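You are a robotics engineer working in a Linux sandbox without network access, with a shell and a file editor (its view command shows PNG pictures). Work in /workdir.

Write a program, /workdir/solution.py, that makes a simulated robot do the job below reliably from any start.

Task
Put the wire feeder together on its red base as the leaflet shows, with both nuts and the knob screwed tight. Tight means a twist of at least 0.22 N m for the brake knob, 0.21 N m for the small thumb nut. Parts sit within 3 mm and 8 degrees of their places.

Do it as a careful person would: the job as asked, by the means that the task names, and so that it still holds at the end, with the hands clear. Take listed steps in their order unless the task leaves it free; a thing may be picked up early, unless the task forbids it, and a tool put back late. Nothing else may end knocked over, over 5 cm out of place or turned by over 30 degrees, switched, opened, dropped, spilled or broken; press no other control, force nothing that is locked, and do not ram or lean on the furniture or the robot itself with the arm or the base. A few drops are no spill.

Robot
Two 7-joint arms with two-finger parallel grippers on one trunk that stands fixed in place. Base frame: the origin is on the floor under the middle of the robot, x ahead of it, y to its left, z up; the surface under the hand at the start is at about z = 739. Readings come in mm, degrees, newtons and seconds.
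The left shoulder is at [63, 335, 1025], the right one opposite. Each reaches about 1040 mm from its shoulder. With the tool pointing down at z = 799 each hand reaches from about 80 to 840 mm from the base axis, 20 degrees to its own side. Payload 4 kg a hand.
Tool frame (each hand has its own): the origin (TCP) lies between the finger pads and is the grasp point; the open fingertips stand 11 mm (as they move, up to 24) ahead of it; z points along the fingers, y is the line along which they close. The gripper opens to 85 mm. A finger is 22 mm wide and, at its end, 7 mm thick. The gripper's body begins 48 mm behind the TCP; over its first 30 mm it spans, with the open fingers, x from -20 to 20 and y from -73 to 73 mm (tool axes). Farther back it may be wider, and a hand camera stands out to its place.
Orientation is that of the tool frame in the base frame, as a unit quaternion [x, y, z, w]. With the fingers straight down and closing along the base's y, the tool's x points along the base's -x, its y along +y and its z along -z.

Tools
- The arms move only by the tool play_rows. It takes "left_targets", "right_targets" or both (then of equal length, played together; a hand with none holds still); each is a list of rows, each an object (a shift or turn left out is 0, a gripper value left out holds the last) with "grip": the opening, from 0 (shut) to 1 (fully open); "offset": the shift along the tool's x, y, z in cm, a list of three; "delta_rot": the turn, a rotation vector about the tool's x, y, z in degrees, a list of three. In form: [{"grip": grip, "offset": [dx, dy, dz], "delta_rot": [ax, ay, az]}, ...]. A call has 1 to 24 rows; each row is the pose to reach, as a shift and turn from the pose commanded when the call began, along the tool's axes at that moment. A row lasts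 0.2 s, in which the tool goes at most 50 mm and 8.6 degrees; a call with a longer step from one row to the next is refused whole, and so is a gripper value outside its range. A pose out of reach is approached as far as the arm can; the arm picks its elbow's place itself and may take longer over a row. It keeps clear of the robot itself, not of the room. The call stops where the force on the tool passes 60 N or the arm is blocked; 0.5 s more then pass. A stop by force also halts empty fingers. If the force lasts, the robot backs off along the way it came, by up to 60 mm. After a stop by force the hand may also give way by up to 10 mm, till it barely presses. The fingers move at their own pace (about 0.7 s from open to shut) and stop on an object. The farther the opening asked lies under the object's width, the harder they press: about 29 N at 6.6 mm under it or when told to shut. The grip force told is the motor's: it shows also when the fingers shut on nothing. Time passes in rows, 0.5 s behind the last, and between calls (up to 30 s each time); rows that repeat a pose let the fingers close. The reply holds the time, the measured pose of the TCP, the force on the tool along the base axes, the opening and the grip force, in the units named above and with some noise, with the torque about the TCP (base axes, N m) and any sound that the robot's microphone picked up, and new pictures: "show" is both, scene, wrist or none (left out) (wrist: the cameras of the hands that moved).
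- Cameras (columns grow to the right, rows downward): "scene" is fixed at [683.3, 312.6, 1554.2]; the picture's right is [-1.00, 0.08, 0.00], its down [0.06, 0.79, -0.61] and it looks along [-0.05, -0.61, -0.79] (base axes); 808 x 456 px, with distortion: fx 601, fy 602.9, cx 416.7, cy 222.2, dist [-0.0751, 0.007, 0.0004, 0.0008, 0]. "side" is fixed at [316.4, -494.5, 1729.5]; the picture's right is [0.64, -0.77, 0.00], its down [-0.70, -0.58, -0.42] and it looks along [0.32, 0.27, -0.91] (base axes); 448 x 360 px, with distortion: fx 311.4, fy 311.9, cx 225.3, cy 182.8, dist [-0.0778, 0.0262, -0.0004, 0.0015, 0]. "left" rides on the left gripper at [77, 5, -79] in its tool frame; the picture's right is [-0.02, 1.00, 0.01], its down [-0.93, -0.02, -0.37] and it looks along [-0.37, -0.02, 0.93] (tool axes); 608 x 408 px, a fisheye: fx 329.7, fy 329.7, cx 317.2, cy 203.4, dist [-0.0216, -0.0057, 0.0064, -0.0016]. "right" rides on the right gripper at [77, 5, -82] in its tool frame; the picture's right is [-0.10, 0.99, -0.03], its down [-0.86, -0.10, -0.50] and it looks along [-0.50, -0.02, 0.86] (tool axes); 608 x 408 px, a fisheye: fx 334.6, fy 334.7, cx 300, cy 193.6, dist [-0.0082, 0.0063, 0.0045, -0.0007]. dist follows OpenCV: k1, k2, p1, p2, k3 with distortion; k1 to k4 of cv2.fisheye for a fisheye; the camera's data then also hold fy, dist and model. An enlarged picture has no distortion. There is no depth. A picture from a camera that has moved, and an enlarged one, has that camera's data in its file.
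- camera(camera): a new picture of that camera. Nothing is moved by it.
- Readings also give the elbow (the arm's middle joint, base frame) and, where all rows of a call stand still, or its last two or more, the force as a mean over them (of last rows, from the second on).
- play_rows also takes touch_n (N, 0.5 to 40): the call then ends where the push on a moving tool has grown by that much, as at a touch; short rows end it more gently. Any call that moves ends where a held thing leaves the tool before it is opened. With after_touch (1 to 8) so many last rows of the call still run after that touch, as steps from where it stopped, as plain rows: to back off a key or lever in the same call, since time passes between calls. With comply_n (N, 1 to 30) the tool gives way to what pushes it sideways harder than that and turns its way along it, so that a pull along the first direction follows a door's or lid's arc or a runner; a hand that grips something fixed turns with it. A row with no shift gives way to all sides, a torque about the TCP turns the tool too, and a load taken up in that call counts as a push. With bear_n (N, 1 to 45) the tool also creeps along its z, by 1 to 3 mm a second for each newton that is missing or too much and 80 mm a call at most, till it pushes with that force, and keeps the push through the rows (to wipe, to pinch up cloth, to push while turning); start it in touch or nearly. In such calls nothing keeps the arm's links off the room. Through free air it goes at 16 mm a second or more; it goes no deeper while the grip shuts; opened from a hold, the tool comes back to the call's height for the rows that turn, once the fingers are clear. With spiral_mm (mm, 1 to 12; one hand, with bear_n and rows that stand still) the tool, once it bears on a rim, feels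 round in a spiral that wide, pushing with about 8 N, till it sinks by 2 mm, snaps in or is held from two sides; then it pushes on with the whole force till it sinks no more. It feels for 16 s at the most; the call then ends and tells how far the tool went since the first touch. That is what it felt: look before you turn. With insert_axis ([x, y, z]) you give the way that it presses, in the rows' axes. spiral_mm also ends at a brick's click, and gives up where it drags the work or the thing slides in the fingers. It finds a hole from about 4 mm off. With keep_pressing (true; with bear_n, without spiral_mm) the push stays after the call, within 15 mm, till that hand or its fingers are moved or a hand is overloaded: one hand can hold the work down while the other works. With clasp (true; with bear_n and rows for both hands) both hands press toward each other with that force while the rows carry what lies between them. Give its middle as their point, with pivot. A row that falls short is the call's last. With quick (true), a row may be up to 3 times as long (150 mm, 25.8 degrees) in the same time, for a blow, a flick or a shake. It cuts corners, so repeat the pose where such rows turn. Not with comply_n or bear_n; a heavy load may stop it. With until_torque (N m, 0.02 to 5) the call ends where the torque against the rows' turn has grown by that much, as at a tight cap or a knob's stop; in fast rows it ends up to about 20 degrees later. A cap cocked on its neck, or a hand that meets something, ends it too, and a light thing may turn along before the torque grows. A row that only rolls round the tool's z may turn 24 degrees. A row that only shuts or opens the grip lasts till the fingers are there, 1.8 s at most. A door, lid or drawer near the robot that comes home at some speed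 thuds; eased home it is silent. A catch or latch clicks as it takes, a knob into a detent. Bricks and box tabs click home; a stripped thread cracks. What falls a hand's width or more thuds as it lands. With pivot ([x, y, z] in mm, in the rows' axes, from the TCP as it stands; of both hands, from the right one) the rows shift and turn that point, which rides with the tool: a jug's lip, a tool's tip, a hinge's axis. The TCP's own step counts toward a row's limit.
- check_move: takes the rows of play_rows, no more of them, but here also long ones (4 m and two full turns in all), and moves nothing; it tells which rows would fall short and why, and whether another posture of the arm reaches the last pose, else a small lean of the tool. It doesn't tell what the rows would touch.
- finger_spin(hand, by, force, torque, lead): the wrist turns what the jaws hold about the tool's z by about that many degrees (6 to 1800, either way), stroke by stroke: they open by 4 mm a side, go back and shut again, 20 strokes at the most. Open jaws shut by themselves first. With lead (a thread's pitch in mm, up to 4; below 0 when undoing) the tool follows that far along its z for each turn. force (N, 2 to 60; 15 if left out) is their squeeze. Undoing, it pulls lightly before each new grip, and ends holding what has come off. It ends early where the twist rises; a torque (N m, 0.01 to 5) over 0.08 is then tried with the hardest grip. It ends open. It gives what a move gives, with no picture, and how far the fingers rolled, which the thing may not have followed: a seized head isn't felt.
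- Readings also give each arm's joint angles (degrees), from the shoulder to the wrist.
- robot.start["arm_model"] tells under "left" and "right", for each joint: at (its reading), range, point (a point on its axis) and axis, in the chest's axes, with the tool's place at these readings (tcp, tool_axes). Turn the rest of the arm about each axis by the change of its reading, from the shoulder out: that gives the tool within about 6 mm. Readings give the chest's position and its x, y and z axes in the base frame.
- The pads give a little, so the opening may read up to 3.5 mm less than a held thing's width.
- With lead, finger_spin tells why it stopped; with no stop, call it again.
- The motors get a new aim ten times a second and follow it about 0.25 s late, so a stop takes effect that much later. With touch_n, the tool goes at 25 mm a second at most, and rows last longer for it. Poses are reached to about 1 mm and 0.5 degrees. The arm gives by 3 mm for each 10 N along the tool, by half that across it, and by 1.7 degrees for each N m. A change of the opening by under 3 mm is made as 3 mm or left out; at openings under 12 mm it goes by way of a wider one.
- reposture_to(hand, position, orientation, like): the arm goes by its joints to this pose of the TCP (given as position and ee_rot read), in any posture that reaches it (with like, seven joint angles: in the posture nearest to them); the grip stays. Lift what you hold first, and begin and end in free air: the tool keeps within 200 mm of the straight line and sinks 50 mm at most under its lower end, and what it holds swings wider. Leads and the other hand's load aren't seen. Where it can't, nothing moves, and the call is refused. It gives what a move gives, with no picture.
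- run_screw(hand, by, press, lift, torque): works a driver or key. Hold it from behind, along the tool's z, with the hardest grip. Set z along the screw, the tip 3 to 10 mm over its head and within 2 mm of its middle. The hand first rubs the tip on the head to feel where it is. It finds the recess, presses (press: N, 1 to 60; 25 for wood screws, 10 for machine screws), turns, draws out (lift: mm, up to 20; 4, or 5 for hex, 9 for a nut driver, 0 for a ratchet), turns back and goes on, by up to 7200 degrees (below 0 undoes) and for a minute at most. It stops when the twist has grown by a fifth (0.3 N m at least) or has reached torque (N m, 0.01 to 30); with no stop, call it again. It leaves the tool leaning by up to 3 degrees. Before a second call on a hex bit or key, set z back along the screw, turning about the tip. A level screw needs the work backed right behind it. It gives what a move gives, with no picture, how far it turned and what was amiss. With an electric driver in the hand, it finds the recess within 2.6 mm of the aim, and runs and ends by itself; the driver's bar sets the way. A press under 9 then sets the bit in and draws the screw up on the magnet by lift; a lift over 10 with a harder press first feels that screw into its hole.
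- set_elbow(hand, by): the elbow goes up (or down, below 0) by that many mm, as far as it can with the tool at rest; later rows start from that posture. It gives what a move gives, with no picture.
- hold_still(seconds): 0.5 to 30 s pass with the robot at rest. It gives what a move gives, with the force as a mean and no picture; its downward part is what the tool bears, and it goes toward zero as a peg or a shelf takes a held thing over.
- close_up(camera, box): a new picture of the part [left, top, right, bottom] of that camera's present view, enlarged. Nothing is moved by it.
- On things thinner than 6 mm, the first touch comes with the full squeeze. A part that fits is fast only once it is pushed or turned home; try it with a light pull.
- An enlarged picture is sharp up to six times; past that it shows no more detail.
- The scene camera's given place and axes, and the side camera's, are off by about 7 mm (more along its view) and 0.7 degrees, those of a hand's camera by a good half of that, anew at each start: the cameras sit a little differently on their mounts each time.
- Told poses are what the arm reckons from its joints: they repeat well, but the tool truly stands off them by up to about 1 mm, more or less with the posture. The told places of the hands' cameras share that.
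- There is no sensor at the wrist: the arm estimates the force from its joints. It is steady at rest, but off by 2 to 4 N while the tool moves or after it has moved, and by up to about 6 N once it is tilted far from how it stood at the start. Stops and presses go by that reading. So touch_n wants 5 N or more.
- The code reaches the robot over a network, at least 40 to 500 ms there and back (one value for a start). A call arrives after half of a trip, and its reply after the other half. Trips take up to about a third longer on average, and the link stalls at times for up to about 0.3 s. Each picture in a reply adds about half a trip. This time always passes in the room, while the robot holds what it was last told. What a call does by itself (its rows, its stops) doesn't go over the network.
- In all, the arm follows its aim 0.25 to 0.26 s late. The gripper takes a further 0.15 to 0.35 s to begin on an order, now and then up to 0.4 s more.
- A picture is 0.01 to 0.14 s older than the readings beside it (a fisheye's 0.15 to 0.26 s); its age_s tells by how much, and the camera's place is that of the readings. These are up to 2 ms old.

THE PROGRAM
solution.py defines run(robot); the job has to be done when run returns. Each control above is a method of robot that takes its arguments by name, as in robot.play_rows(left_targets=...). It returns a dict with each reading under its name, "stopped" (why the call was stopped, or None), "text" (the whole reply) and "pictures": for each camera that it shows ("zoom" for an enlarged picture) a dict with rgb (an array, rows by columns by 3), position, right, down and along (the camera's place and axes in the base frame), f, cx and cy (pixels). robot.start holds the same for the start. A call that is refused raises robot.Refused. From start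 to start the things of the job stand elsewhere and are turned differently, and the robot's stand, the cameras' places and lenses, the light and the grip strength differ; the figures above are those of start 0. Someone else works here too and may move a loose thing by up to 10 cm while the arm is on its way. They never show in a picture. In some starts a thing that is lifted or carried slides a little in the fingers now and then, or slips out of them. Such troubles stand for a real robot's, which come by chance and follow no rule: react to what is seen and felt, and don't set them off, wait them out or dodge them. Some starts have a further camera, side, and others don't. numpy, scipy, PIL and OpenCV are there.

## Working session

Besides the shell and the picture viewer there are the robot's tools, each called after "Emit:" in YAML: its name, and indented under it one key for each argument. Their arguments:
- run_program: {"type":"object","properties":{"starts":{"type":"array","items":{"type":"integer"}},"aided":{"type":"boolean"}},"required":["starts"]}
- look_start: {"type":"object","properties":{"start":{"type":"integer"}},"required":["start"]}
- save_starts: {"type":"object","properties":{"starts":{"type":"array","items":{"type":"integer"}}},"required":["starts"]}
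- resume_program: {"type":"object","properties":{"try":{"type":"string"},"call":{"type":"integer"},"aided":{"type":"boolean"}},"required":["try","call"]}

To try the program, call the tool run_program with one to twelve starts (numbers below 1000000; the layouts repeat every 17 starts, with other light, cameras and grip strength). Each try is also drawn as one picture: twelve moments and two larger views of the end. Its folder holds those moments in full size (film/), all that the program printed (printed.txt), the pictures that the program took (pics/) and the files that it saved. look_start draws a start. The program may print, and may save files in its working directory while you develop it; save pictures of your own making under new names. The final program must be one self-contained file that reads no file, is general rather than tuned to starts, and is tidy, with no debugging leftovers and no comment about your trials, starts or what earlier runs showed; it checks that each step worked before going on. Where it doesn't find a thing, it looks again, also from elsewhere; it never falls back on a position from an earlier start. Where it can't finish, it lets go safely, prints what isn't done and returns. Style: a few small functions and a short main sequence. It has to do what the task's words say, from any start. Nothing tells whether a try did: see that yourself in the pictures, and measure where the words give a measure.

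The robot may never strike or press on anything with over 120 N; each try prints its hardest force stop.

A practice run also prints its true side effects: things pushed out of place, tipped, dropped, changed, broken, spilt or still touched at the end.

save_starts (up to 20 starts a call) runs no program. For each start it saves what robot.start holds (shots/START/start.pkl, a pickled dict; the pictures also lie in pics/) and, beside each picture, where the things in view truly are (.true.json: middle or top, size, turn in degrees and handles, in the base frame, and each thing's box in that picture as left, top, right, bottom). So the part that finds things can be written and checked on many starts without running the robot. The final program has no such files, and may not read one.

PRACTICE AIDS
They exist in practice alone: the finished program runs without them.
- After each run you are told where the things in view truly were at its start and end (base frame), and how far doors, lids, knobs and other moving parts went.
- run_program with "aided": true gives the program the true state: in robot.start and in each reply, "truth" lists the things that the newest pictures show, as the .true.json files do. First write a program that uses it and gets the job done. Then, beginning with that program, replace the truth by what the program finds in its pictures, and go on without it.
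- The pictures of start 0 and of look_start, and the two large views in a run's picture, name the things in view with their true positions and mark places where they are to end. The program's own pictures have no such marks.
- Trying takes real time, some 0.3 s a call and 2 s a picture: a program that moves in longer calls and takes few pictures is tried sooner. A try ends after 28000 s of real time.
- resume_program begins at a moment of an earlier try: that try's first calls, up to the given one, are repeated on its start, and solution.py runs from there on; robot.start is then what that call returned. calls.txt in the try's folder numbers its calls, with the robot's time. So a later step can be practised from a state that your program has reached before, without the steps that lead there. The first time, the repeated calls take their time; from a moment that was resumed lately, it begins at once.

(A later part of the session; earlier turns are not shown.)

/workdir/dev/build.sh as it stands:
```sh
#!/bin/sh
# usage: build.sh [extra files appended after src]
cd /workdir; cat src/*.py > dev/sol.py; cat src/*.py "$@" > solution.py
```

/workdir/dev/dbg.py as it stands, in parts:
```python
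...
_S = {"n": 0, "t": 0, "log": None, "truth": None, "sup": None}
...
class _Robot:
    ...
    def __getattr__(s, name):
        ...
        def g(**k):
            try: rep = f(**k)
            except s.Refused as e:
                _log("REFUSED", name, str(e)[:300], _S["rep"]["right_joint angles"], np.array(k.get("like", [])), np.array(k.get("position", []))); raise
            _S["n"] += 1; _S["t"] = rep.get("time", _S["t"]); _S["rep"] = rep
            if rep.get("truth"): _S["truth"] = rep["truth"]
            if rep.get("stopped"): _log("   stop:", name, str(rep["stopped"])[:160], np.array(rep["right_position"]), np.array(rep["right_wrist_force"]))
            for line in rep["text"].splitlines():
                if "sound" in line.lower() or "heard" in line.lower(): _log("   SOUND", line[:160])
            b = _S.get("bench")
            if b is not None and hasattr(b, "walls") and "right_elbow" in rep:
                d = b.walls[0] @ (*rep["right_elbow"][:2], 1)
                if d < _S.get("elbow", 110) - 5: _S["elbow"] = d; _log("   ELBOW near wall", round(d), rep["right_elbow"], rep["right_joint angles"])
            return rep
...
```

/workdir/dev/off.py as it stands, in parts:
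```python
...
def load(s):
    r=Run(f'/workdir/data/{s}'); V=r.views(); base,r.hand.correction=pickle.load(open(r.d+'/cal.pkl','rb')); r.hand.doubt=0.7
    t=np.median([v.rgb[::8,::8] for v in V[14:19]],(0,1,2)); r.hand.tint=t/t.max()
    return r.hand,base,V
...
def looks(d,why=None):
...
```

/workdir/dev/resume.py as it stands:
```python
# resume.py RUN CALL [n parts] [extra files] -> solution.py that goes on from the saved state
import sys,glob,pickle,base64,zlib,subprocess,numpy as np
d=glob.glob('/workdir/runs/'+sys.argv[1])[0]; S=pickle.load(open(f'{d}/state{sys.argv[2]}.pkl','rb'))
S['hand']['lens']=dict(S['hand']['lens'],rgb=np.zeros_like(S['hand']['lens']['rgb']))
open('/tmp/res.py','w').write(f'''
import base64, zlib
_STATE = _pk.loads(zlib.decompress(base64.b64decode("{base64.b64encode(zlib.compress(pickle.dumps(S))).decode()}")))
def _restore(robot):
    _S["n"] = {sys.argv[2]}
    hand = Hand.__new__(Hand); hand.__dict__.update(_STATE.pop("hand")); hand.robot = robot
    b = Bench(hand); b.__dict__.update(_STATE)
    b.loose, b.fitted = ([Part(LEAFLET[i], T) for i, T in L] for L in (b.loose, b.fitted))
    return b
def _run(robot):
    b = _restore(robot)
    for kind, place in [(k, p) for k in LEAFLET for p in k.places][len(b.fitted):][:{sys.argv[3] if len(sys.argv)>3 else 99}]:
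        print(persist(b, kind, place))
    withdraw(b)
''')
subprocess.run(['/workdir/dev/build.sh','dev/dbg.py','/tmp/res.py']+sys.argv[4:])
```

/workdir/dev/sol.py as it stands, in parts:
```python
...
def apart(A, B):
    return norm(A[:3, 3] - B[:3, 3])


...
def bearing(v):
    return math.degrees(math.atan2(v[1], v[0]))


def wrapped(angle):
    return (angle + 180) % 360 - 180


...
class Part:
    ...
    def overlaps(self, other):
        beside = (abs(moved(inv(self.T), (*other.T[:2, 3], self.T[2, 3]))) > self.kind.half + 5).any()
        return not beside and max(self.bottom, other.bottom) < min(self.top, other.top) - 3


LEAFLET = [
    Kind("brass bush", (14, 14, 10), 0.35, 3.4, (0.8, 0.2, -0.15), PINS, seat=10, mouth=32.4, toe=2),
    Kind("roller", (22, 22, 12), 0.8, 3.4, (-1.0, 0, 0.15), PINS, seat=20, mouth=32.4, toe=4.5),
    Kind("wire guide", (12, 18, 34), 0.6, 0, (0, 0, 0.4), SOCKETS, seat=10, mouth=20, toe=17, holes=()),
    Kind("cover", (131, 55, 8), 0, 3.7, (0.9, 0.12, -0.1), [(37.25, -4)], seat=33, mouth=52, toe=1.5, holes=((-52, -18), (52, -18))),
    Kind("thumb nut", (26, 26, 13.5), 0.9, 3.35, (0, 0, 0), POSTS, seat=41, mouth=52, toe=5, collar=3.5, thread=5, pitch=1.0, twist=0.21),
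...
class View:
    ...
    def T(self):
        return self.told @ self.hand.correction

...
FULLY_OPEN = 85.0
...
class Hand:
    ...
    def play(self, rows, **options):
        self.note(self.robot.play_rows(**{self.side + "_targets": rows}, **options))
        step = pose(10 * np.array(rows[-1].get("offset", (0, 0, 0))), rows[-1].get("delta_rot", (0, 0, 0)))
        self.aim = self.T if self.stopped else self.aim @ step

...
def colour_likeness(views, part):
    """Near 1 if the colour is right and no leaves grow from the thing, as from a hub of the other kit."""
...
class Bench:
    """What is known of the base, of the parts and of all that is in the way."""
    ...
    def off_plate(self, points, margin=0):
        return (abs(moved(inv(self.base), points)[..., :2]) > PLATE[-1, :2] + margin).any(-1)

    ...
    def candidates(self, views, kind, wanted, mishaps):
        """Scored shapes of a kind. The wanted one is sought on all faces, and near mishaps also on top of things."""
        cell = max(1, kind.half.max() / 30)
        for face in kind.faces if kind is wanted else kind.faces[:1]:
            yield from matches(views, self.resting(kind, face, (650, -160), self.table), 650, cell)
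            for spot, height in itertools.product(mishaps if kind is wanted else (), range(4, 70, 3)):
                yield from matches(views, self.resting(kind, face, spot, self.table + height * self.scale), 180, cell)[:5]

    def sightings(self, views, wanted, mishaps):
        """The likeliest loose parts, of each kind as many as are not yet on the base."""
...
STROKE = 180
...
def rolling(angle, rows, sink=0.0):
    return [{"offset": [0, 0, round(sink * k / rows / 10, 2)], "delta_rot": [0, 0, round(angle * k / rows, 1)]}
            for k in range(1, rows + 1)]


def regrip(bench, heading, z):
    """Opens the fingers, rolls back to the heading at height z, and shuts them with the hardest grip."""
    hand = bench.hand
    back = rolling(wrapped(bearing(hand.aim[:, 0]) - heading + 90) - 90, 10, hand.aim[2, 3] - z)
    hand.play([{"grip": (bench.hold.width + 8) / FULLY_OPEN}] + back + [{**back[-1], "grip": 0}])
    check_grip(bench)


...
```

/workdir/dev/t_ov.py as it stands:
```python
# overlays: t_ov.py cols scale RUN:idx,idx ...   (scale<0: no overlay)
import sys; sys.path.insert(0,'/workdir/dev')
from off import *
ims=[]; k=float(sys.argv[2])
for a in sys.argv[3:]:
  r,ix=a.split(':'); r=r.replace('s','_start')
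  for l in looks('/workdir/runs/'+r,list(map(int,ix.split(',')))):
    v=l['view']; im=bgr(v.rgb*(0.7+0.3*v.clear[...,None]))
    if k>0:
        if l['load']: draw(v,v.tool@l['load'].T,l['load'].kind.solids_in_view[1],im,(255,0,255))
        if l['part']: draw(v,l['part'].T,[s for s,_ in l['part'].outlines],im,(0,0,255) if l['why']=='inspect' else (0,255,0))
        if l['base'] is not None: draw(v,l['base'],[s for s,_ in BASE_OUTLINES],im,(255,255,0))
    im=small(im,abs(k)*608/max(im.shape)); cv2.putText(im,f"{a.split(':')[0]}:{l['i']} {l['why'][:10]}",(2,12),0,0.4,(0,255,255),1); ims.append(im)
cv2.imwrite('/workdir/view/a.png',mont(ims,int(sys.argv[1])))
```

View /workdir/view/a.png

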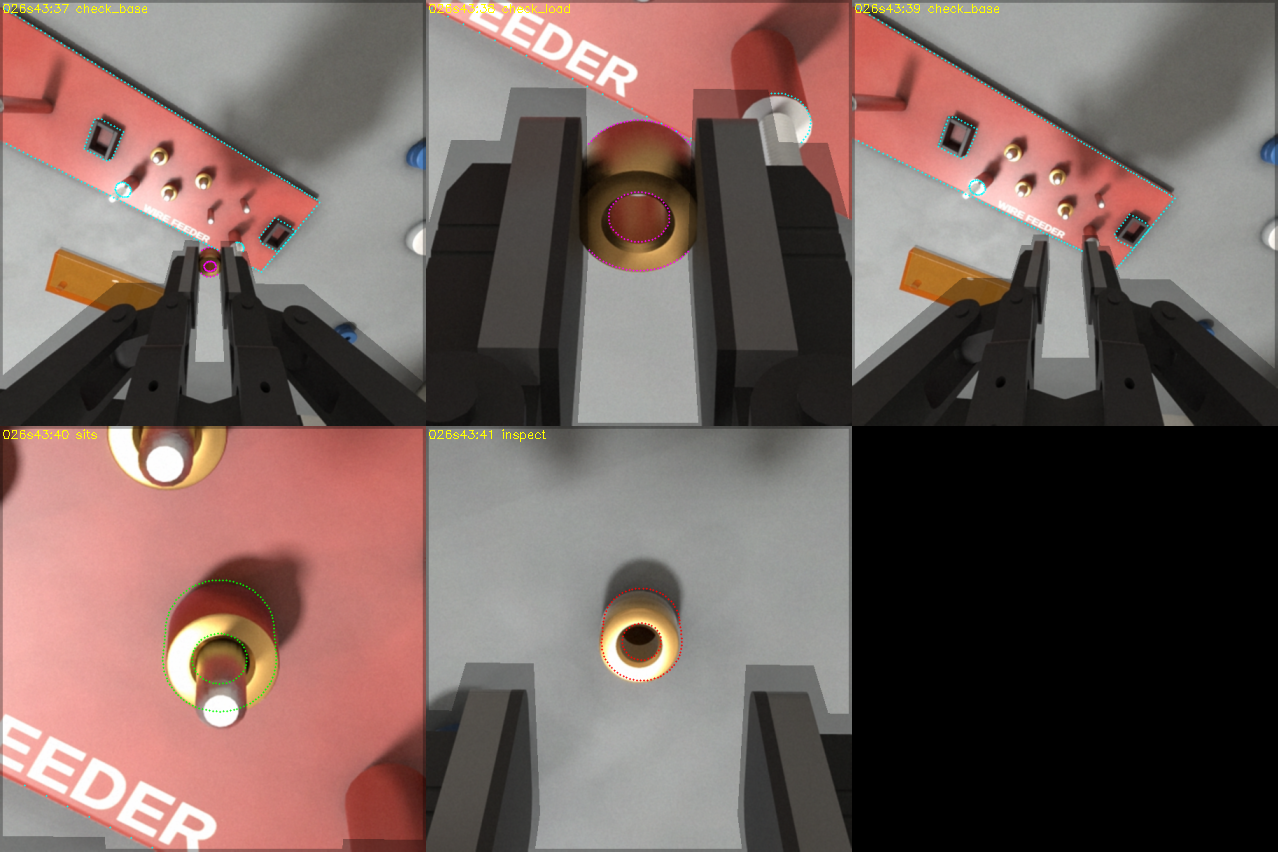

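```bash
cd /workdir
cat > dev/t_tq.py <<'E'
import sys,glob,re,numpy as np
num=lambda s:[float(x) for x in re.findall(r'-?\d+\.?\d*',s)]
for d in sorted(sum((glob.glob('/workdir/runs/'+a) for a in sys.argv[1:]),[])):
    o=[]
    for l in open(d+'/log.txt'):
        w=l.rstrip().split(' ',2)[-1]
        if 'torque grew' in w or ('stop' in w and 'torque' in w): o.append('!r%d'%num(w)[0])
        if w.startswith('stroke'): o.append('%d'%round(100*num(w)[0]))
        if w.startswith('screwed'): print(d[14:],'g',num(w)[-1],*o); o=[]
E
python3 dev/t_tq.py '026*'
```

```text
026_start32 g 22.8 24 4 18 8 8 8 8 22 13 8 8 18 11 11 15 -2 16 20 !r16 -2 18 !r2 -10 17 !r3 -14 38 !r3 3 25 !r4 2 26 !r3 -11
026_start32 g 23.0 7 12 18 18 8 0 13 14 4 6 17 11 -2 13 13 !r10 -4 21 !r2 -4 20 !r3 -1 20 !r2 -6 34 !r3 -2 41 33 25 !r3 1
026_start32 g 21.5 15 11 -1 5 7 25 12 -7 9 0 13 7 -7 !r8 -6 27 !r3 -30 35 !r2 -35 47 !r2 -12 40 !r2 -22 59 !r2 -13
026_start33 g 24.9 8 2 2 -1 11 5 -8 5 11 2 3 4 6 19 14 !r2 -9 17 !r3 -3 26 !r2 -3 18 !r7 1 28 !r2 -5 15 !r2 -17
026_start33 g 25.5 13 0 8 -8 2 4 9 5 5 2 11 6 21 6 5 !r11 -5 9 !r2 0 18 !r14 -11 12 !r2 -17 18 !r3 -19 11 !r6 -9
026_start33 g 25.1 3 -3 7 -2 4 6 9 3 7 4 1 -9 -8 3 -4 !r10 -20 38 !r2 -19 35 !r4 -20 41 !r2 -32 23 !r2 -28 30 !r3 -35
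026_start34 g 40.8 27 18 20 2 2 -4 16 40 26 41 32 30 -1 !r2 -4 10 !r2 -18 29 !r2 -13 50 !r3 -6 41 !r4 15 46 52 41 !r2 -5
026_start34 g 41.3 21 -7 26 31 -4 7 24 -2 9 60 34 31 !r3 -33 37 !r16 -15 46 !r3 -24 37 !r2 -10 46 !r3 -13 49 !r2 -32
026_start34 g 41.3 22 24 12 26 4 20 25 7 22 6 21 23 32 !r3 7 -6 !r2 27 67 !r3 -32 69 !r2 -18 83 !r2 -48 60 !r2 -20
026_start43 g 21.5 -3 0 -8 -4 -2 -7 -7 2 -2 5 5 7 3 6 2 15 -3 21 !r2 1 15 !r3 -24 23 !r6 -1 17 !r2 -17 21 6 4 !r7 -14 3 !r5 -10
026_start43 g 21.9 2 -1 -5 -6 -7 -4 -4 3 -3 13 9 3 21 1 !r8 -25 -12 !r3 -8 11 !r3 -10 23 !r2 -9 22 !r2 -15 9 !r3 -22
026_start43 g 22.1 -17 -5 -11 -15 -12 -7 -5 -4 -13 3 -14 -31 -9 -14 1 -2 9 11 !r2 -32 7 !r3 -31 12 7 10 !r3 -21 25 !r2 -30 5 !r3 -27 17 !r3 -25
026_start45 g 34.8 -5 -17 -14 2 -10 -12 -21 -18 -10 4 0 -18 -9 11 22 27 6 !r2 -19 4 !r2 -14 10 !r2 -26 3 !r2 -20 -7 !r2 -30 3 !r2 -35
026_start45 g 34.9 -23 -4 -7 -16 -12 -8 -11 -18 -11 -7 -23 -18 -14 12 7 7 !r3 -42 21 !r3 -14 23 !r3 -24 23 !r10 -28 21 !r2 -23 20 !r2 -40
026_start45 g 34.4 -16 -6 -19 -19 -15 -7 -18 -11 -13 -17 27 22 !r2 -34 -1 !r2 -48 6 !r2 -46 26 !r2 -56 20 !r2 -72 18 !r2 -83
```

```bash
cd /workdir && sed -n '/^def _run(robot):/,$p' runs/024_start25/solution.py | cut -c1-250; grep -v "^c[0-9]* z[0-9-]* \.\|stop:" runs/024_start25/log.txt | tail -42 | cut -c1-200; cat dev/knurl.py; ls runs/026_start43/state*
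```

```text
import sys,glob; sys.path.insert(0,'dev')
from fitlib import *
np.set_printoptions(suppress=True,linewidth=200,precision=1)
x=np.load('dev/cal0.npy'); F=pose(x[:3],x[3:6])
def phases(fs,r,rh,x):
    out=[]; x=np.array(x,float)
    for f in fs:
        v=View(f); v.T=v.told@F
        S=[lathe((r,-9.5),(r,-.6),(r-.6,0)),lathe((rh,-.8))]
        for w in(16,8,4):
            M=[]
            for P in S:
                i,j,t,n=outline(v,P+x); Q=P[i]*(1-t)+P[j]*t; uv=v.px(Q+x); off,ok=find(v,uv,n,w); M.append((Q[ok],n[ok],(uv+n*off[:,None])[ok]))
            x=least_squares(lambda x:np.concatenate([((v.px(Q+x)-q)*n).sum(1) for Q,n,q in M]),x,loss='cauchy',f_scale=w/4).x
        d=x-v.T[:3,3]; a=np.arctan2(d[1],d[0])+np.radians(np.arange(-60,60,.25))
        uv=v.px(x+np.c_[(r+.17)*np.cos(a),(r+.17)*np.sin(a),-.8+0*a]).astype(np.float32)
        g=cv2.remap(v.img,uv[None,:,0],uv[None,:,1],cv2.INTER_LINEAR)[0].sum(1); g=(g-cv2.GaussianBlur(g[None],(0,0),40)[0])*np.hanning(len(g))
        sp=np.array([(g*np.exp(1j*k*a)).sum() for k in range(40)]); out.append((abs(sp[15:35]).argmax()+15,np.degrees(np.angle(sp[24]))/24))
    return np.array(out).T
if __name__=='__main__':
    print(phases(sorted(glob.glob('runs/010_start0/pics/*zoom.png'))[6:],13,3.35,(548.6,-363.7,795.5)))
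    print(phases(sorted(glob.glob('runs/011_start0/pics/*zoom.png'))[9:],17,4.35,(610,-187.4,813.3)))
runs/026_start43/state103.pkl
runs/026_start43/state137.pkl
runs/026_start43/state175.pkl
runs/026_start43/state210.pkl
runs/026_start43/state231.pkl
runs/026_start43/state252.pkl
runs/026_start43/state275.pkl
runs/026_start43/state309.pkl
runs/026_start43/state345.pkl
runs/026_start43/state366.pkl
runs/026_start43/state387.pkl
runs/026_start43/state408.pkl
runs/026_start43/state506.pkl
runs/026_start43/state593.pkl
runs/026_start43/state61.pkl
runs/026_start43/state630.pkl
runs/026_start43/state653.pkl
runs/026_start43/state705.pkl
runs/026_start43/state728.pkl
runs/026_start43/state82.pklgrep: runs/024_start25/log.txt: No such file or directory
```

```bash
cd /workdir && ls runs/024_start25 runs/021_start25; tail -40 runs/024_start25/solution.py | cut -c1-250; cat runs/024_start25/printed.txt | cut -c1-300; cat runs/023_start25/printed.txt | cut -c1-400; tail -32 runs/021_start25/solution.py | cut -c1-220
```

```text
runs/021_start25:
cal.pkl
calls.txt
film
film.png
log.txt
looks.pkl
pics
printed.txt
solution.py
start.pkl
state347.pkl

runs/024_start25:
calls.txt
film
film.png
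pics
printed.txt
solution.py
import numpy as np
np.set_printoptions(suppress=True, linewidth=220, precision=2)
def run(robot):
    R = robot
    P = lambda rows, **k: R.play_rows(right_targets=rows, **k)
    def yaw():
        t = R.camera(camera="right")["truth"]; t = t["things"] if isinstance(t, dict) else t
        return [x["yaw"] for x in t if "nut" in x["name"] and x["centre"][2] > 770][0]
    rot = lambda a, n, z=0: [{"delta_rot": [0, 0, round(a * k / n, 1)], "offset": [0, 0, z]} for k in range(1, n + 1)]
    P([{"grip": 0.4}] + rot(-90, 5))
    y = yaw(); print(y)
    V = dict(fast=(0, 0, 40, 2), slow=(0, 0, 20, 20), push=(0, 0.6, 30, 5), pull=(0, -0.3, 30, 5), deep=(0.3, 0, 30, 5), high=(-0.4, 0, 30, 5))
    for rnd in range(2):
        for name, (dz, push, a, n) in V.items():
            T = []; F = []
            P([{"offset": [0, 0, dz]}])
            for _ in range(5):
                rep = P([{"grip": 0}, {"offset": [0, 0, push]}] + rot(a, n, push)); T.append(rep["right_ft_torque"][2]); F.append(rep["right_wrist_force"] + [rep["right_gripper_force"], rep["right_width"]])
                P([{"grip": 0.4, "offset": [0, 0, -push]}, {"grip": 0.41, "offset": [0, 0, -push]}, {"offset": [0, 0, -push]}, {"offset": [0, 0, -push]}] + rot(-a, 2, -push))
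            P([{"offset": [0, 0, -dz]}])
            y1 = yaw(); print(name, y - y1, np.array(T), np.mean(F, 0)); y = y1
    P([{"grip": 0.4}, {"offset": [0, 0, -4]}])
94.0
fast 2.0 [0.12 0.12 0.08 0.24 0.11] [ 0.64  1.72  0.84 26.62 25.5 ]
slow 5.0 [0.09 0.26 0.2  0.26 0.15] [ 0.52  0.96  0.58 26.72 25.5 ]
push 1.0 [0.28 0.2  0.34 0.34 0.24] [-0.44 -1.08  4.74 26.88 25.9 ]
pull 2.0 [0.09 0.11 0.12 0.12 0.21] [ 0.6   0.52 -2.92 26.74 25.9 ]
deep 1.0 [0.14 0.12 0.05 0.14 0.35] [ 1.22  1.58  1.   26.8  25.66]
high 2.0 [0.16 0.18 0.27 0.13 0.07] [ 0.78  0.66  1.16 27.04 25.66]
fast 1.0 [ 0.11 -0.03  0.05  0.26  0.19] [ 0.52  2.6   1.08 26.94 25.9 ]
slow 2.0 [0.14 0.19 0.23 0.16 0.13] [ 1.16  0.76 -0.08 26.44 25.58]
push 0.0 [0.3  0.35 0.33 0.27 0.33] [ 0.98 -0.96  4.16 26.6  25.5 ]
pull 1.0 [0.25 0.16 0.16 0.08 0.25] [ 0.7   0.06 -2.68 26.66 25.5 ]
deep 1.0 [0.28 0.19 0.06 0.17 0.3 ] [ 0.76  0.16  1.48 26.8  25.38]
high 1.0 [0.2  0.21 0.24 0.12 0.25] [ 1.34  0.74  0.78 26.8  25.38]
130.0
[ 0.02 -0.01  0.02 -0.    0.04  0.03  0.06  0.1   0.15  0.15] back -0.12 [29.0, 29.0, 29.0, 30.0, 29.0, 30.0, 29.0, 29.0, 29.0, 29.0, 29.0, 29.0, 29.0, 29.0]
[0.04 0.02 0.06 0.06 0.06 0.07 0.14 0.12 0.19 0.19 0.21 0.26] back -0.1 [33.0, 33.0, 33.0, 33.0, 33.0, 33.0, 33.0, 33.0, 33.0, 33.0, 33.0, 33.0, 32.0, 33.0]
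[0.06 0.05 0.08 0.07 0.07 0.1  0.13 0.16 0.19 0.22 0.24 0.26 0.24 0.2 ] back -0.08 [34.0, 34.0, 34.0, 34.0, 35.0, 35.0, 34.0, 35.0, 35.0, 35.0, 35.0, 35.0, 35.0, 35.0]
def _yaw(hand, name, cams=("right",)):
    for c in cams:
        try: rep = hand.robot.camera(camera=c)
        except Exception: pass
    t = rep["truth"]; t = t["things"] if isinstance(t, dict) else t
    near = [x for x in t if name in x["name"] and norm(np.array(x["centre"][:2]) - hand.T[:2, 3]) < 8]
    b = [x for x in t if "base" in x["name"]]
    return (near[0]["yaw"] if near else (len(t), [x["name"] for x in t][-3:])), b[0]["yaw"]
def screw_down(bench, home):
    hand, kind = bench.hand, bench.hold.load.kind
    name = kind.name.split()[-1]; w = bench.hold.width
    lead = kind.pitch * STROKE / 360
    hy = lambda: round(bearing(hand.T[:, 0]))
    print(name, "begin", _yaw(hand, name, ("scene", "side", "left", "right")), hy())
    for number in range(math.ceil((hand.T[2, 3] - home) / lead) - 3):
        stroke(hand, w, np.clip(hand.aim[2, 3] - home, 0, lead), number == 0)
    print("after", _yaw(hand, name), hy())
    slips = 0; last = _yaw(hand, name)[0]
    for s in range(6):
        hand.play([{"grip": (w + 8) / FULLY_OPEN}] + [{"delta_rot": [0, 0, -STROKE * k / 9]} for k in range(1, 10)] + [{"grip": 0, "delta_rot": [0, 0, -STROKE]}])
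        row = []
        for k in range(12):
            hand.play([{"delta_rot": [0, 0, 15], "offset": [0, 0, 0.01 * (k % 3 == 0)]}])
            t0 = hand.twist; y = _yaw(hand, name)[0]
            row.append(f"{wrapped(last - y):.0f}/{t0:.2f}"); slips += abs(wrapped(last - y)) < 4; last = y
        print(" ".join(row))
        if slips > 6: break
    for s in range(4):
        stroke(hand, w, 0, False); print("stroke", hand.twist, _yaw(hand, name))
    for k in (dict(force=60, torque=2), dict(force=60, torque=2)):
        rep = hand.robot.finger_spin(hand="right", by=180, lead=kind.pitch, **k); hand.note(rep); hand.aim = hand.T
        print("spin", rep["stopped"], [l for l in rep["text"].splitlines() if "roll" in l or "N m" in l][:2], _yaw(hand, name))
```

```bash
cd /workdir && cat > dev/yaw.py <<'E'

def _yaw(hand, name, cams=("right",)):
    for c in cams:
        try: rep = hand.robot.camera(camera=c)
        except Exception: pass
    t = rep["truth"]; t = t["things"] if isinstance(t, dict) else t
    near = [x for x in t if name in x["name"] and norm(np.array(x["centre"][:2]) - hand.T[:2, 3]) < 8]
    b = [x for x in t if "base" in x["name"]]
    return (near[0]["yaw"] - b[0]["yaw"]) if near else np.nan
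E
cat > /tmp/x.py <<'E'
def screw_down(bench, home):
    hand, kind, firm = bench.hand, bench.hold.load.kind, 0
    name = kind.name.split()[-1]; last = [_yaw(hand, name, ("scene", "side", "left", "right"))]; print("y0", last)
    def note(tag):
        tq = _S["rep"]["right_ft_torque"][2]; y = _yaw(hand, name); print(f"{tag}{wrapped(last[0] - y):.0f}/{wrapped(heading - bearing(hand.T[:, 0])):.0f}/{100 * tq:.0f}", end=" "); last[0] = y
    heading, lead = bearing(hand.aim[:, 0]), kind.pitch * STROKE / 360
    for z in np.arange(hand.T[2, 3] - lead, home - 2 * lead, -lead).clip(min=home):
        hand.play(rolling(STROKE, 9, hand.aim[2, 3] - z)); note("q")
        regrip(bench, heading, z)
    print("call", _S["n"])
    for _ in range(24):
        hand.play(rolling(STROKE - 20, 20), until_torque=kind.twist)
        firm += hand.stopped is not None; note("U" if hand.stopped else "u")
        regrip(bench, heading, home)
        hand.play(rolling(20, 20)); note("s")
        if firm == 6:
            print("call", _S["n"]); return True
        regrip(bench, heading, home)
    return False
E
python3 dev/resume.py '026*43' 408 1 dev/yaw.py /tmp/x.py
```

```text
(no output)
```

Emit:
resume_program:
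  try: "026_start43"
  call: 408
  aided: true

```text
start 43: the program ran to its end; ended at 786 s after 35 calls; force stops 1, the hardest at 60 N; side effects: wf nut is still touched; picture: runs/027_start43/film.png
truly, at the start (base frame, mm): feeder base middle [624.0, -157.0, 769.0], turned -110.0 degrees; cork brake ring middle [770.0, 198.0, 737.0], turned 9.0 degrees; feed spool middle [495.0, 183.0, 748.0], turned -151.0 degrees; wide pressure ring middle [600.0, -421.0, 737.0], turned 39.0 degrees; brass bush middle [634.0, 140.0, 738.0], turned 26.0 degrees; grooved roller middle [690.0, 196.0, 739.0], turned 176.0 degrees; brass bush middle [796.0, -299.0, 738.0], turned -90.0 degrees; grooved roller middle [460.0, -396.0, 739.0], turned -104.0 degrees; brass bush middle [723.0, -371.0, 738.0], turned 15.0 degrees; grooved roller middle [769.0, -127.0, 739.0], turned 52.0 degrees; brass bush middle [788.0, -167.0, 738.0], turned 21.0 degrees; grooved roller middle [458.0, -282.0, 739.0], turned -70.0 degrees; brass bush middle [598.0, -377.0, 738.0], turned -148.0 degrees; grooved roller middle [672.0, -373.0, 739.0], turned 143.0 degrees; wire guide middle [463.0, 35.0, 750.0], turned -76.0 degrees; wire guide middle [574.0, 41.0, 750.0], turned 30.0 degrees
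truly, at the end (base frame, mm): feeder base middle [626.0, -157.0, 769.0], turned -110.0 degrees; cork brake ring middle [770.0, 198.0, 737.0], turned 9.0 degrees; feed spool middle [495.0, 183.0, 748.0], turned -151.0 degrees; wide pressure ring middle [600.0, -421.0, 737.0], turned 39.0 degrees; wire guide middle [642.0, -113.0, 760.0], turned -110.0 degrees; wire guide middle [585.0, -270.0, 760.0], turned 70.0 degrees; roller cover middle [609.0, -190.0, 769.0], turned -110.0 degrees; brake knob middle [515.0, 62.0, 740.0], turned -115.0 degrees; small thumb nut middle [610.0, -136.0, 785.0], turned -63.0 degrees; small thumb nut middle [843.0, -455.0, 740.0], turned 129.0 degrees; feeder leaflet middle [942.0, -113.0, 873.0], turned -88.0 degrees; large petal middle [625.0, 276.0, 752.0], turned -92.0 degrees; large petal middle [583.0, 278.0, 752.0], turned -92.0 degrees; large petal middle [666.0, 275.0, 752.0], turned -92.0 degrees; long stem bead middle [577.0, 434.0, 743.0], turned -140.0 degrees; petal stand middle [646.0, 302.0, 740.0], turned -92.0 degrees
y0 [227.0]
q-180/180/-2 kind, place)
  File "solution.py", line 1249, in g
    r = f(*a, **k)
  File "solution.py", line 1249, in g
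    r = f(*a, **k)
  File "solution.py", line 1152, in fit_part
    tight = not kind.pitch or screw_down(bench, home)
                              ~~~~~~~~~~^^^^^^^^^^^^^
  File "solution.py", line 1337, in screw_down
    regrip(bench, heading, z)
    ~~~~~~^^^^^^^^^^^^^^^^^^^
  File "solution.py", line 1248, in g
    pre = before(*a, **k) if before else None
          ~~~~~~^^^^^^^^^
  File "solution.py", line 1265, in <lambda>
    _wrap(_G, "regrip", None, lambda b, *a: _log("    stroke", _S["rep"]["right_ft_torque"][2], "z", round(b.hand.T[2, 3], 1), "F", _S["rep"]["right_wrist_force"], "w", b.hand.width, _S["rep"]["right_gripper_force"], "q", b.hand.joints))
                                                               ~~~~~~~~~^^^^^^^^^^^^^^^^^^^
KeyError: 'right_ft_torque'

fitted 13 calls 443 time 786.0
```

```bash
cd /workdir && sed -i 's/_S\["rep"\] = rep$/_S["rep"] = {**_S.get("rep", {}), **rep}/' dev/dbg.py && grep -n '_S\["rep"\] =' dev/dbg.py && python3 dev/resume.py '026*43' 408 1 dev/yaw.py /tmp/x.py
```

```text
19:            _S["n"] += 1; _S["t"] = rep.get("time", _S["t"]); _S["rep"] = {**_S.get("rep", {}), **rep}
```

Emit:
resume_program:
  try: "026_start43"
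  call: 408
  aided: true

```text
start 43: the program ran to its end; ended at 1082 s after 142 calls; force stops 0; side effects: none; picture: runs/028_start43/film.png
truly, at the start (base frame, mm): feeder base middle [624.0, -157.0, 769.0], turned -110.0 degrees; cork brake ring middle [770.0, 198.0, 737.0], turned 9.0 degrees; feed spool middle [495.0, 183.0, 748.0], turned -151.0 degrees; wide pressure ring middle [600.0, -421.0, 737.0], turned 39.0 degrees; brass bush middle [634.0, 140.0, 738.0], turned 26.0 degrees; grooved roller middle [690.0, 196.0, 739.0], turned 176.0 degrees; brass bush middle [796.0, -299.0, 738.0], turned -90.0 degrees; grooved roller middle [460.0, -396.0, 739.0], turned -104.0 degrees; brass bush middle [723.0, -371.0, 738.0], turned 15.0 degrees; grooved roller middle [769.0, -127.0, 739.0], turned 52.0 degrees; brass bush middle [788.0, -167.0, 738.0], turned 21.0 degrees; grooved roller middle [458.0, -282.0, 739.0], turned -70.0 degrees; brass bush middle [598.0, -377.0, 738.0], turned -148.0 degrees; grooved roller middle [672.0, -373.0, 739.0], turned 143.0 degrees; wire guide middle [463.0, 35.0, 750.0], turned -76.0 degrees; wire guide middle [574.0, 41.0, 750.0], turned 30.0 degrees
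truly, at the end (base frame, mm): feeder base middle [626.0, -157.0, 769.0], turned -110.0 degrees; cork brake ring middle [770.0, 198.0, 737.0], turned 9.0 degrees; feed spool middle [495.0, 183.0, 748.0], turned -151.0 degrees; wide pressure ring middle [600.0, -421.0, 737.0], turned 39.0 degrees; wire guide middle [642.0, -113.0, 760.0], turned -110.0 degrees; wire guide middle [585.0, -270.0, 760.0], turned 70.0 degrees; roller cover middle [609.0, -190.0, 769.0], turned -110.0 degrees; brake knob middle [515.0, 62.0, 740.0], turned -115.0 degrees; small thumb nut middle [610.0, -136.0, 780.0], turned 119.0 degrees; small thumb nut middle [843.0, -455.0, 740.0], turned 129.0 degrees; long stem bead middle [577.0, 434.0, 743.0], turned -140.0 degrees
y0 [227.0]
q179/180/-8 q-179/-180/-9 q-180/-180/-11 q-180/-180/1 q-179/-180/-7 q-180/-180/-9 q-180/-180/-3 q-180/-180/-17 q-180/-180/2 q166/180/5 q2/180/7 q1/180/5 q0/180/16 q1/180/11 call 483
u1/160/14 s0/19/20 u1/160/22 s0/20/-15 u1/160/15 s0/20/12 U0/23/-3 s1/19/18 U0/1/-4 s0/20/3 U0/3/-5 s0/19/9 u1/159/11 s0/19/-4 U0/1/-2 s1/20/12 U0/139/-1 s1/19/15 U0/2/-1 s0/20/12 call 542
True
fitted 14 calls 550 time 1082.3
```

```bash
cd /workdir
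cat > /tmp/x.py <<'E'
def screw_down(bench, home):
    hand, kind, firm = bench.hand, bench.hold.load.kind, 0
    name = kind.name.split()[-1]; last = [_yaw(hand, name, ("scene", "side", "left", "right"))]; print("y0", last)
    def note(tag):
        tq = _S["rep"]["right_ft_torque"][2]; y = _yaw(hand, name); d = wrapped(last[0] - y - 90) + 90; print(f"{tag}{d:.0f}/{_S['rep']['right_gripper_force']:.0f}/{100 * tq:.0f}", end=" "); last[0] = y; return d
    heading, lead = bearing(hand.aim[:, 0]), kind.pitch * STROKE / 360
    def light(z):
        back = rolling(wrapped(bearing(hand.aim[:, 0]) - heading + 90) - 90, 10, hand.aim[2, 3] - z)
        hand.play([{"grip": (bench.hold.width + 8) / FULLY_OPEN}] + back + [{**back[-1], "grip": (bench.hold.width - 1.5) / 85}])
    z = hand.T[2, 3]
    for _ in range(20):
        z = max(z - lead, home)
        hand.play(rolling(STROKE, 9, hand.aim[2, 3] - z)); d = note("q")
        if d < 170: break
        light(z)
    regrip(bench, heading - 90, home); hand.play(rolling(-60, 10)); note("back"); print()
    T = []
    for k in range(150):
        hand.play(rolling(0.7, 1)); T.append(_S["rep"]["right_ft_torque"][2])
        if k % 10 == 9: note("f"); print(np.mean(T).round(3), np.std(T).round(2)); T = []
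    for _ in range(6):
        regrip(bench, heading, home); hand.play(rolling(180, 24)); note("u")
    return True
E
ls runs/026_start34/state* | tr '\n' ' '; grep -n "THUMB NUT" runs/026_start34/log.txt
```

```text
runs/026_start34/state107.pkl runs/026_start34/state132.pkl runs/026_start34/state168.pkl runs/026_start34/state202.pkl runs/026_start34/state223.pkl runs/026_start34/state244.pkl runs/026_start34/state265.pkl runs/026_start34/state286.pkl runs/026_start34/state308.pkl runs/026_start34/state331.pkl runs/026_start34/state365.pkl runs/026_start34/state386.pkl runs/026_start34/state460.pkl runs/026_start34/state530.pkl runs/026_start34/state567.pkl runs/026_start34/state590.pkl runs/026_start34/state61.pkl runs/026_start34/state613.pkl runs/026_start34/state82.pkl 215:c386 z86 THUMB NUT (-14.75, -22.0)
263:c460 z91 THUMB NUT (89.25, -22.0)
```

```bash
cd /workdir && python3 dev/resume.py '026*34' 386 1 dev/yaw.py /tmp/x.py
```

```text
(no output)
```

Emit:
resume_program:
  try: "026_start34"
  call: 386
  aided: true

```text
start 34: the program ran to its end; ended at 947 s after 245 calls; force stops 0; side effects: none; picture: runs/029_start34/film.png
truly, at the start (base frame, mm): feeder base middle [590.0, -281.0, 776.0], turned -102.0 degrees; cork brake ring middle [347.0, -423.0, 744.0], turned 24.0 degrees; feed spool middle [472.0, -200.0, 754.0], turned 144.0 degrees; wide pressure ring middle [725.0, -140.0, 744.0], turned -93.0 degrees; brass bush middle [898.0, -39.0, 744.0], turned 69.0 degrees; grooved roller middle [709.0, -262.0, 745.0], turned -45.0 degrees; brass bush middle [601.0, -31.0, 744.0], turned 10.0 degrees; grooved roller middle [727.0, -512.0, 745.0], turned 156.0 degrees; brass bush middle [640.0, -75.0, 744.0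], turned 81.0 degrees; grooved roller middle [633.0, -592.0, 745.0], turned 120.0 degrees; brass bush middle [473.0, -509.0, 744.0], turned -50.0 degrees; grooved roller middle [602.0, -559.0, 745.0], turned -139.0 degrees; brass bush middle [838.0, -50.0, 744.0], turned -97.0 degrees; grooved roller middle [498.0, -540.0, 745.0], turned 80.0 degrees; wire guide middle [725.0, -18.0, 756.0], turned 47.0 degrees; wire guide middle [720.0, -185.0, 756.0], turned -156.0 degrees
truly, at the end (base frame, mm): feeder base middle [589.0, -281.0, 776.0], turned -102.0 degrees; cork brake ring middle [347.0, -423.0, 744.0], turned 24.0 degrees; feed spool middle [472.0, -200.0, 754.0], turned 144.0 degrees; wide pressure ring middle [725.0, -140.0, 744.0], turned -93.0 degrees; wire guide middle [564.0, -400.0, 766.0], turned 78.0 degrees; wire guide middle [600.0, -235.0, 766.0], turned -102.0 degrees; roller cover middle [577.0, -316.0, 777.0], turned -102.0 degrees; brake knob middle [517.0, -157.0, 746.0], turned 151.0 degrees; small thumb nut middle [715.0, -624.0, 746.0], turned 167.0 degrees; small thumb nut middle [571.0, -262.0, 788.0], turned -13.0 degrees
y0 [107.0]
q180/41/16 q176/39/19 q179/39/6 q178/17/4 q181/38/11 q181/39/15 q179/18/10 q181/39/-3 q180/18/14 q179/39/37 q1/18/24 back-54/41/6 
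f7/41/19 0.207 0.06
f7/41/10 0.099 0.06
f7/41/24 0.164 0.07
f7/40/-2 0.12 0.07
f7/40/31 0.14 0.08
f7/41/12 0.149 0.11
f6/41/32 0.381 0.1
f5/41/52 0.336 0.09
f4/41/37 0.458 0.08
f3/41/35 0.4 0.09
f2/41/46 0.364 0.06
f1/41/24 0.32 0.09
f0/40/52 0.287 0.1
f3/41/44 0.5 0.08
f2/41/41 0.567 0.07
u1/41/32 u2/41/41 u2/40/24 u1/41/38 u2/41/28 u1/41/34 True
fitted 14 calls 631 time 947.3
```

```bash
cd /workdir
for s in 32 34; do grep "stroke" runs/026_start$s/log.txt | sed 's/.* q \[//' | awk '{printf "%.0f/%.0f ", $3, $7}'; echo; echo; done
```

```text
74/-76 66/-79 58/-83 70/-77 62/-81 74/-76 66/-78 58/-83 70/-77 62/-81 -13/-107 -62/4 -33/-120 -64/3 -36/-122 -66/3 -37/-122 -66/2 -49/-85 -68/3 -69/12 -67/3 -68/10 -67/3 -67/9 -66/3 -66/7 -65/4 -66/10 76/-81 68/-85 60/-89 74/-83 66/-86 58/-90 71/-83 64/-87 74/-82 66/-86 58/-90 75/-82 67/-85 -30/-127 -67/-9 -58/-52 -66/-7 -69/8 -66/-7 -68/5 -65/-7 -68/10 -65/-6 -66/6 -64/-6 -35/-130 -71/-9 -73/2 56/-81 71/-77 62/-80 54/-83 73/-75 65/-78 56/-82 71/-76 63/-79 -42/-114 -68/14 -44/-115 -69/14 -64/-20 -68/15 -69/26 -67/16 -70/34 -66/17 -68/34 -66/16 -68/34 -66/16 -68/34 

62/-83 72/-79 64/-83 73/-78 65/-82 73/-78 66/-81 74/-78 66/-81 74/-77 67/-80 75/-77 67/-80 -61/9 -58/-4 -60/10 -58/-4 -61/12 -58/-4 -59/5 -57/-4 -58/-1 -58/-4 -26/-123 -63/-7 -66/11 67/-67 60/-72 71/-66 64/-69 71/-66 63/-69 74/-64 66/-68 74/-64 66/-66 73/-64 66/-68 -46/25 -44/15 -16/-68 -42/15 -44/19 -42/16 -46/30 -41/16 -43/22 -41/17 -44/28 68/-79 59/-82 50/-87 71/-77 64/-80 55/-84 71/-77 63/-81 54/-85 69/-78 60/-82 52/-86 68/-78 -60/13 -59/9 -62/27 -59/10 -61/21 -59/10 -62/27 -59/10 -61/28 -58/10 -61/27 
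```

```bash
cd /workdir
cp -r src src_v1; cat > dev/t_sc.py <<'E'
import sys; sys.path.insert(0,'/workdir/dev')
from off import *
for d in sorted(sum((glob.glob('/workdir/runs/'+a) for a in sys.argv[1:]),[])):
    L=pickle.load(open(d+'/looks.pkl','rb')); n=max(i for i,l in enumerate(L[:25]) if l['why']=='calibrate')+1
    LL=list(looks(d,range(n+1))); hand=LL[-1]['hand']; V=[l['view'] for l in LL if l['why']=='scan_table']
    for v in V: v.hand=hand
    b=Bench(hand); b.base=LL[-1]['base']; b.table,b.scale=b.base[2,3],norm(b.base[:3,0]); P=b.sightings(V,None,()); o=[]
    for k in LEAFLET:
        C=[(s*colour_likeness(V,p),p) for s,p in b.candidates(V,k,None,())]; C=[(s*0.7**((apart(p.T,b.base)/520)**6),p) for s,p in C if b.off_plate(p.T[:3,3])]
        t=min(max(s for s,p in C if apart(p.T,q.T)<1) for q in P if q.kind is k); g=max([0]+[s for s,p in C if not any(q.overlaps(p) for q in P)])
        o.append(f'{k.name.split()[-1][:4]} {t*100:.0f}/{g*100:.0f}')
    print(d[14:],*o,flush=True)
E
(python3 dev/t_sc.py '026*' '025*' '019*[457]' > /tmp/a.txt & python3 dev/t_sc.py '020*' '018*[12]' > /tmp/b.txt; wait; cat /tmp/a.txt /tmp/b.txt); python3 dev/t_ov.py 4 0.5 025s25:$(grep -A3 "THUMB NUT" runs/025_start25/log.txt | grep "not where" | sed 's/c[0-9]* z\([0-9]*\).*/\1/' | head -4 | paste -sd,) 025s28:$(grep -A3 "THUMB NUT" runs/025_start28/log.txt | grep "not where" | sed 's/c[0-9]* z\([0-9]*\).*/\1/' | head -4 | paste -sd,)
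```

```text
019_start14 bush 27/8 roll 35/0 guid 58/27 cove 39/0 nut 49/16 ring 47/3 spoo 56/0 ring 63/0 knob 47/0
019_start4 bush 28/12 roll 43/0 guid 56/29 cove 37/0 nut 33/16 ring 49/3 spoo 64/0 ring 46/2 knob 51/0
019_start5 bush 30/10 roll 46/0 guid 61/25 cove 38/0 nut 59/18 ring 48/11 spoo 55/0 ring 69/2 knob 44/0
019_start7 bush 29/7 roll 43/0 guid 62/23 cove 31/0 nut 58/15 ring 43/4 spoo 64/0 ring 60/1 knob 53/0
025_start25 bush 32/13 roll 44/0 guid 62/25 cove 36/0 nut 45/17 ring 42/0 spoo 60/0 ring 65/0 knob 49/0
025_start26 bush 29/10 roll 44/0 guid 60/23 cove 52/0 nut 40/17 ring 49/0 spoo 58/6 ring 66/15 knob 49/0
025_start28 bush 26/12 roll 47/0 guid 56/29 cove 39/0 nut 43/17 ring 47/2 spoo 59/0 ring 66/9 knob 50/1
026_start29 bush 26/8 roll 49/0 guid 60/24 cove 51/11 nut 35/17 ring 46/14 spoo 57/1 ring 61/10 knob 54/4
026_start32 bush 29/8 roll 43/0 guid 59/24 cove 36/5 nut 54/15 ring 46/3 spoo 58/8 ring 64/16 knob 52/1
026_start33 bush 34/14 roll 46/0 guid 56/27 cove 44/0 nut 39/17 ring 47/3 spoo 61/0 ring 66/1 knob 55/0
026_start34 bush 35/10 roll 51/0 guid 56/31 cove 31/0 nut 35/18 ring 39/7 spoo 65/0 ring 69/14 knob 53/0
026_start43 bush 26/10 roll 48/0 guid 55/23 cove 48/0 nut 46/15 ring 41/2 spoo 50/0 ring 67/16 knob 51/0
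026_start45 bush 38/15 roll 52/0 guid 54/26 cove 36/0 nut 44/16 ring 47/1 spoo 58/0 ring 60/0 knob 54/1
018_start1 bush 28/8 roll 47/0 guid 46/22 cove 34/5 nut 33/13 ring 50/7 spoo 56/2 ring 56/13 knob 54/0
018_start2 bush 30/14 roll 51/0 guid 66/25 cove 34/16 nut 25/16 ring 52/11 spoo 63/9 ring 64/16 knob 55/1
020_start10 bush 34/10 roll 48/0 guid 59/28 cove 34/0 nut 38/19 ring 50/0 spoo 57/0 ring 64/0 knob 56/0
020_start13 bush 29/10 roll 52/0 guid 57/32 cove 40/0 nut 50/17 ring 51/0 spoo 50/0 ring 57/1 knob 53/1
020_start21 bush 18/13 roll 46/0 guid 59/29 cove 36/0 nut 57/19 ring 46/8 spoo 66/0 ring 70/15 knob 50/0
020_start22 bush 39/15 roll 46/0 guid 59/25 cove 39/14 nut 54/16 ring 44/8 spoo 52/0 ring 60/0 knob 48/0
020_start23 bush 32/7 roll 42/0 guid 55/22 cove 44/0 nut 61/15 ring 46/0 spoo 61/0 ring 63/1 knob 49/0
020_start24 bush 25/10 roll 44/0 guid 59/22 cove 30/0 nut 47/15 ring 44/0 spoo 64/0 ring 56/0 knob 54/0
020_start25 bush 33/13 roll 44/0 guid 63/25 cove 37/0 nut 43/17 ring 43/0 spoo 59/0 ring 66/0 knob 49/0
020_start3 bush 36/10 roll 48/0 guid 58/28 cove 33/0 nut 38/18 ring 45/10 spoo 51/1 ring 60/14 knob 45/1
```

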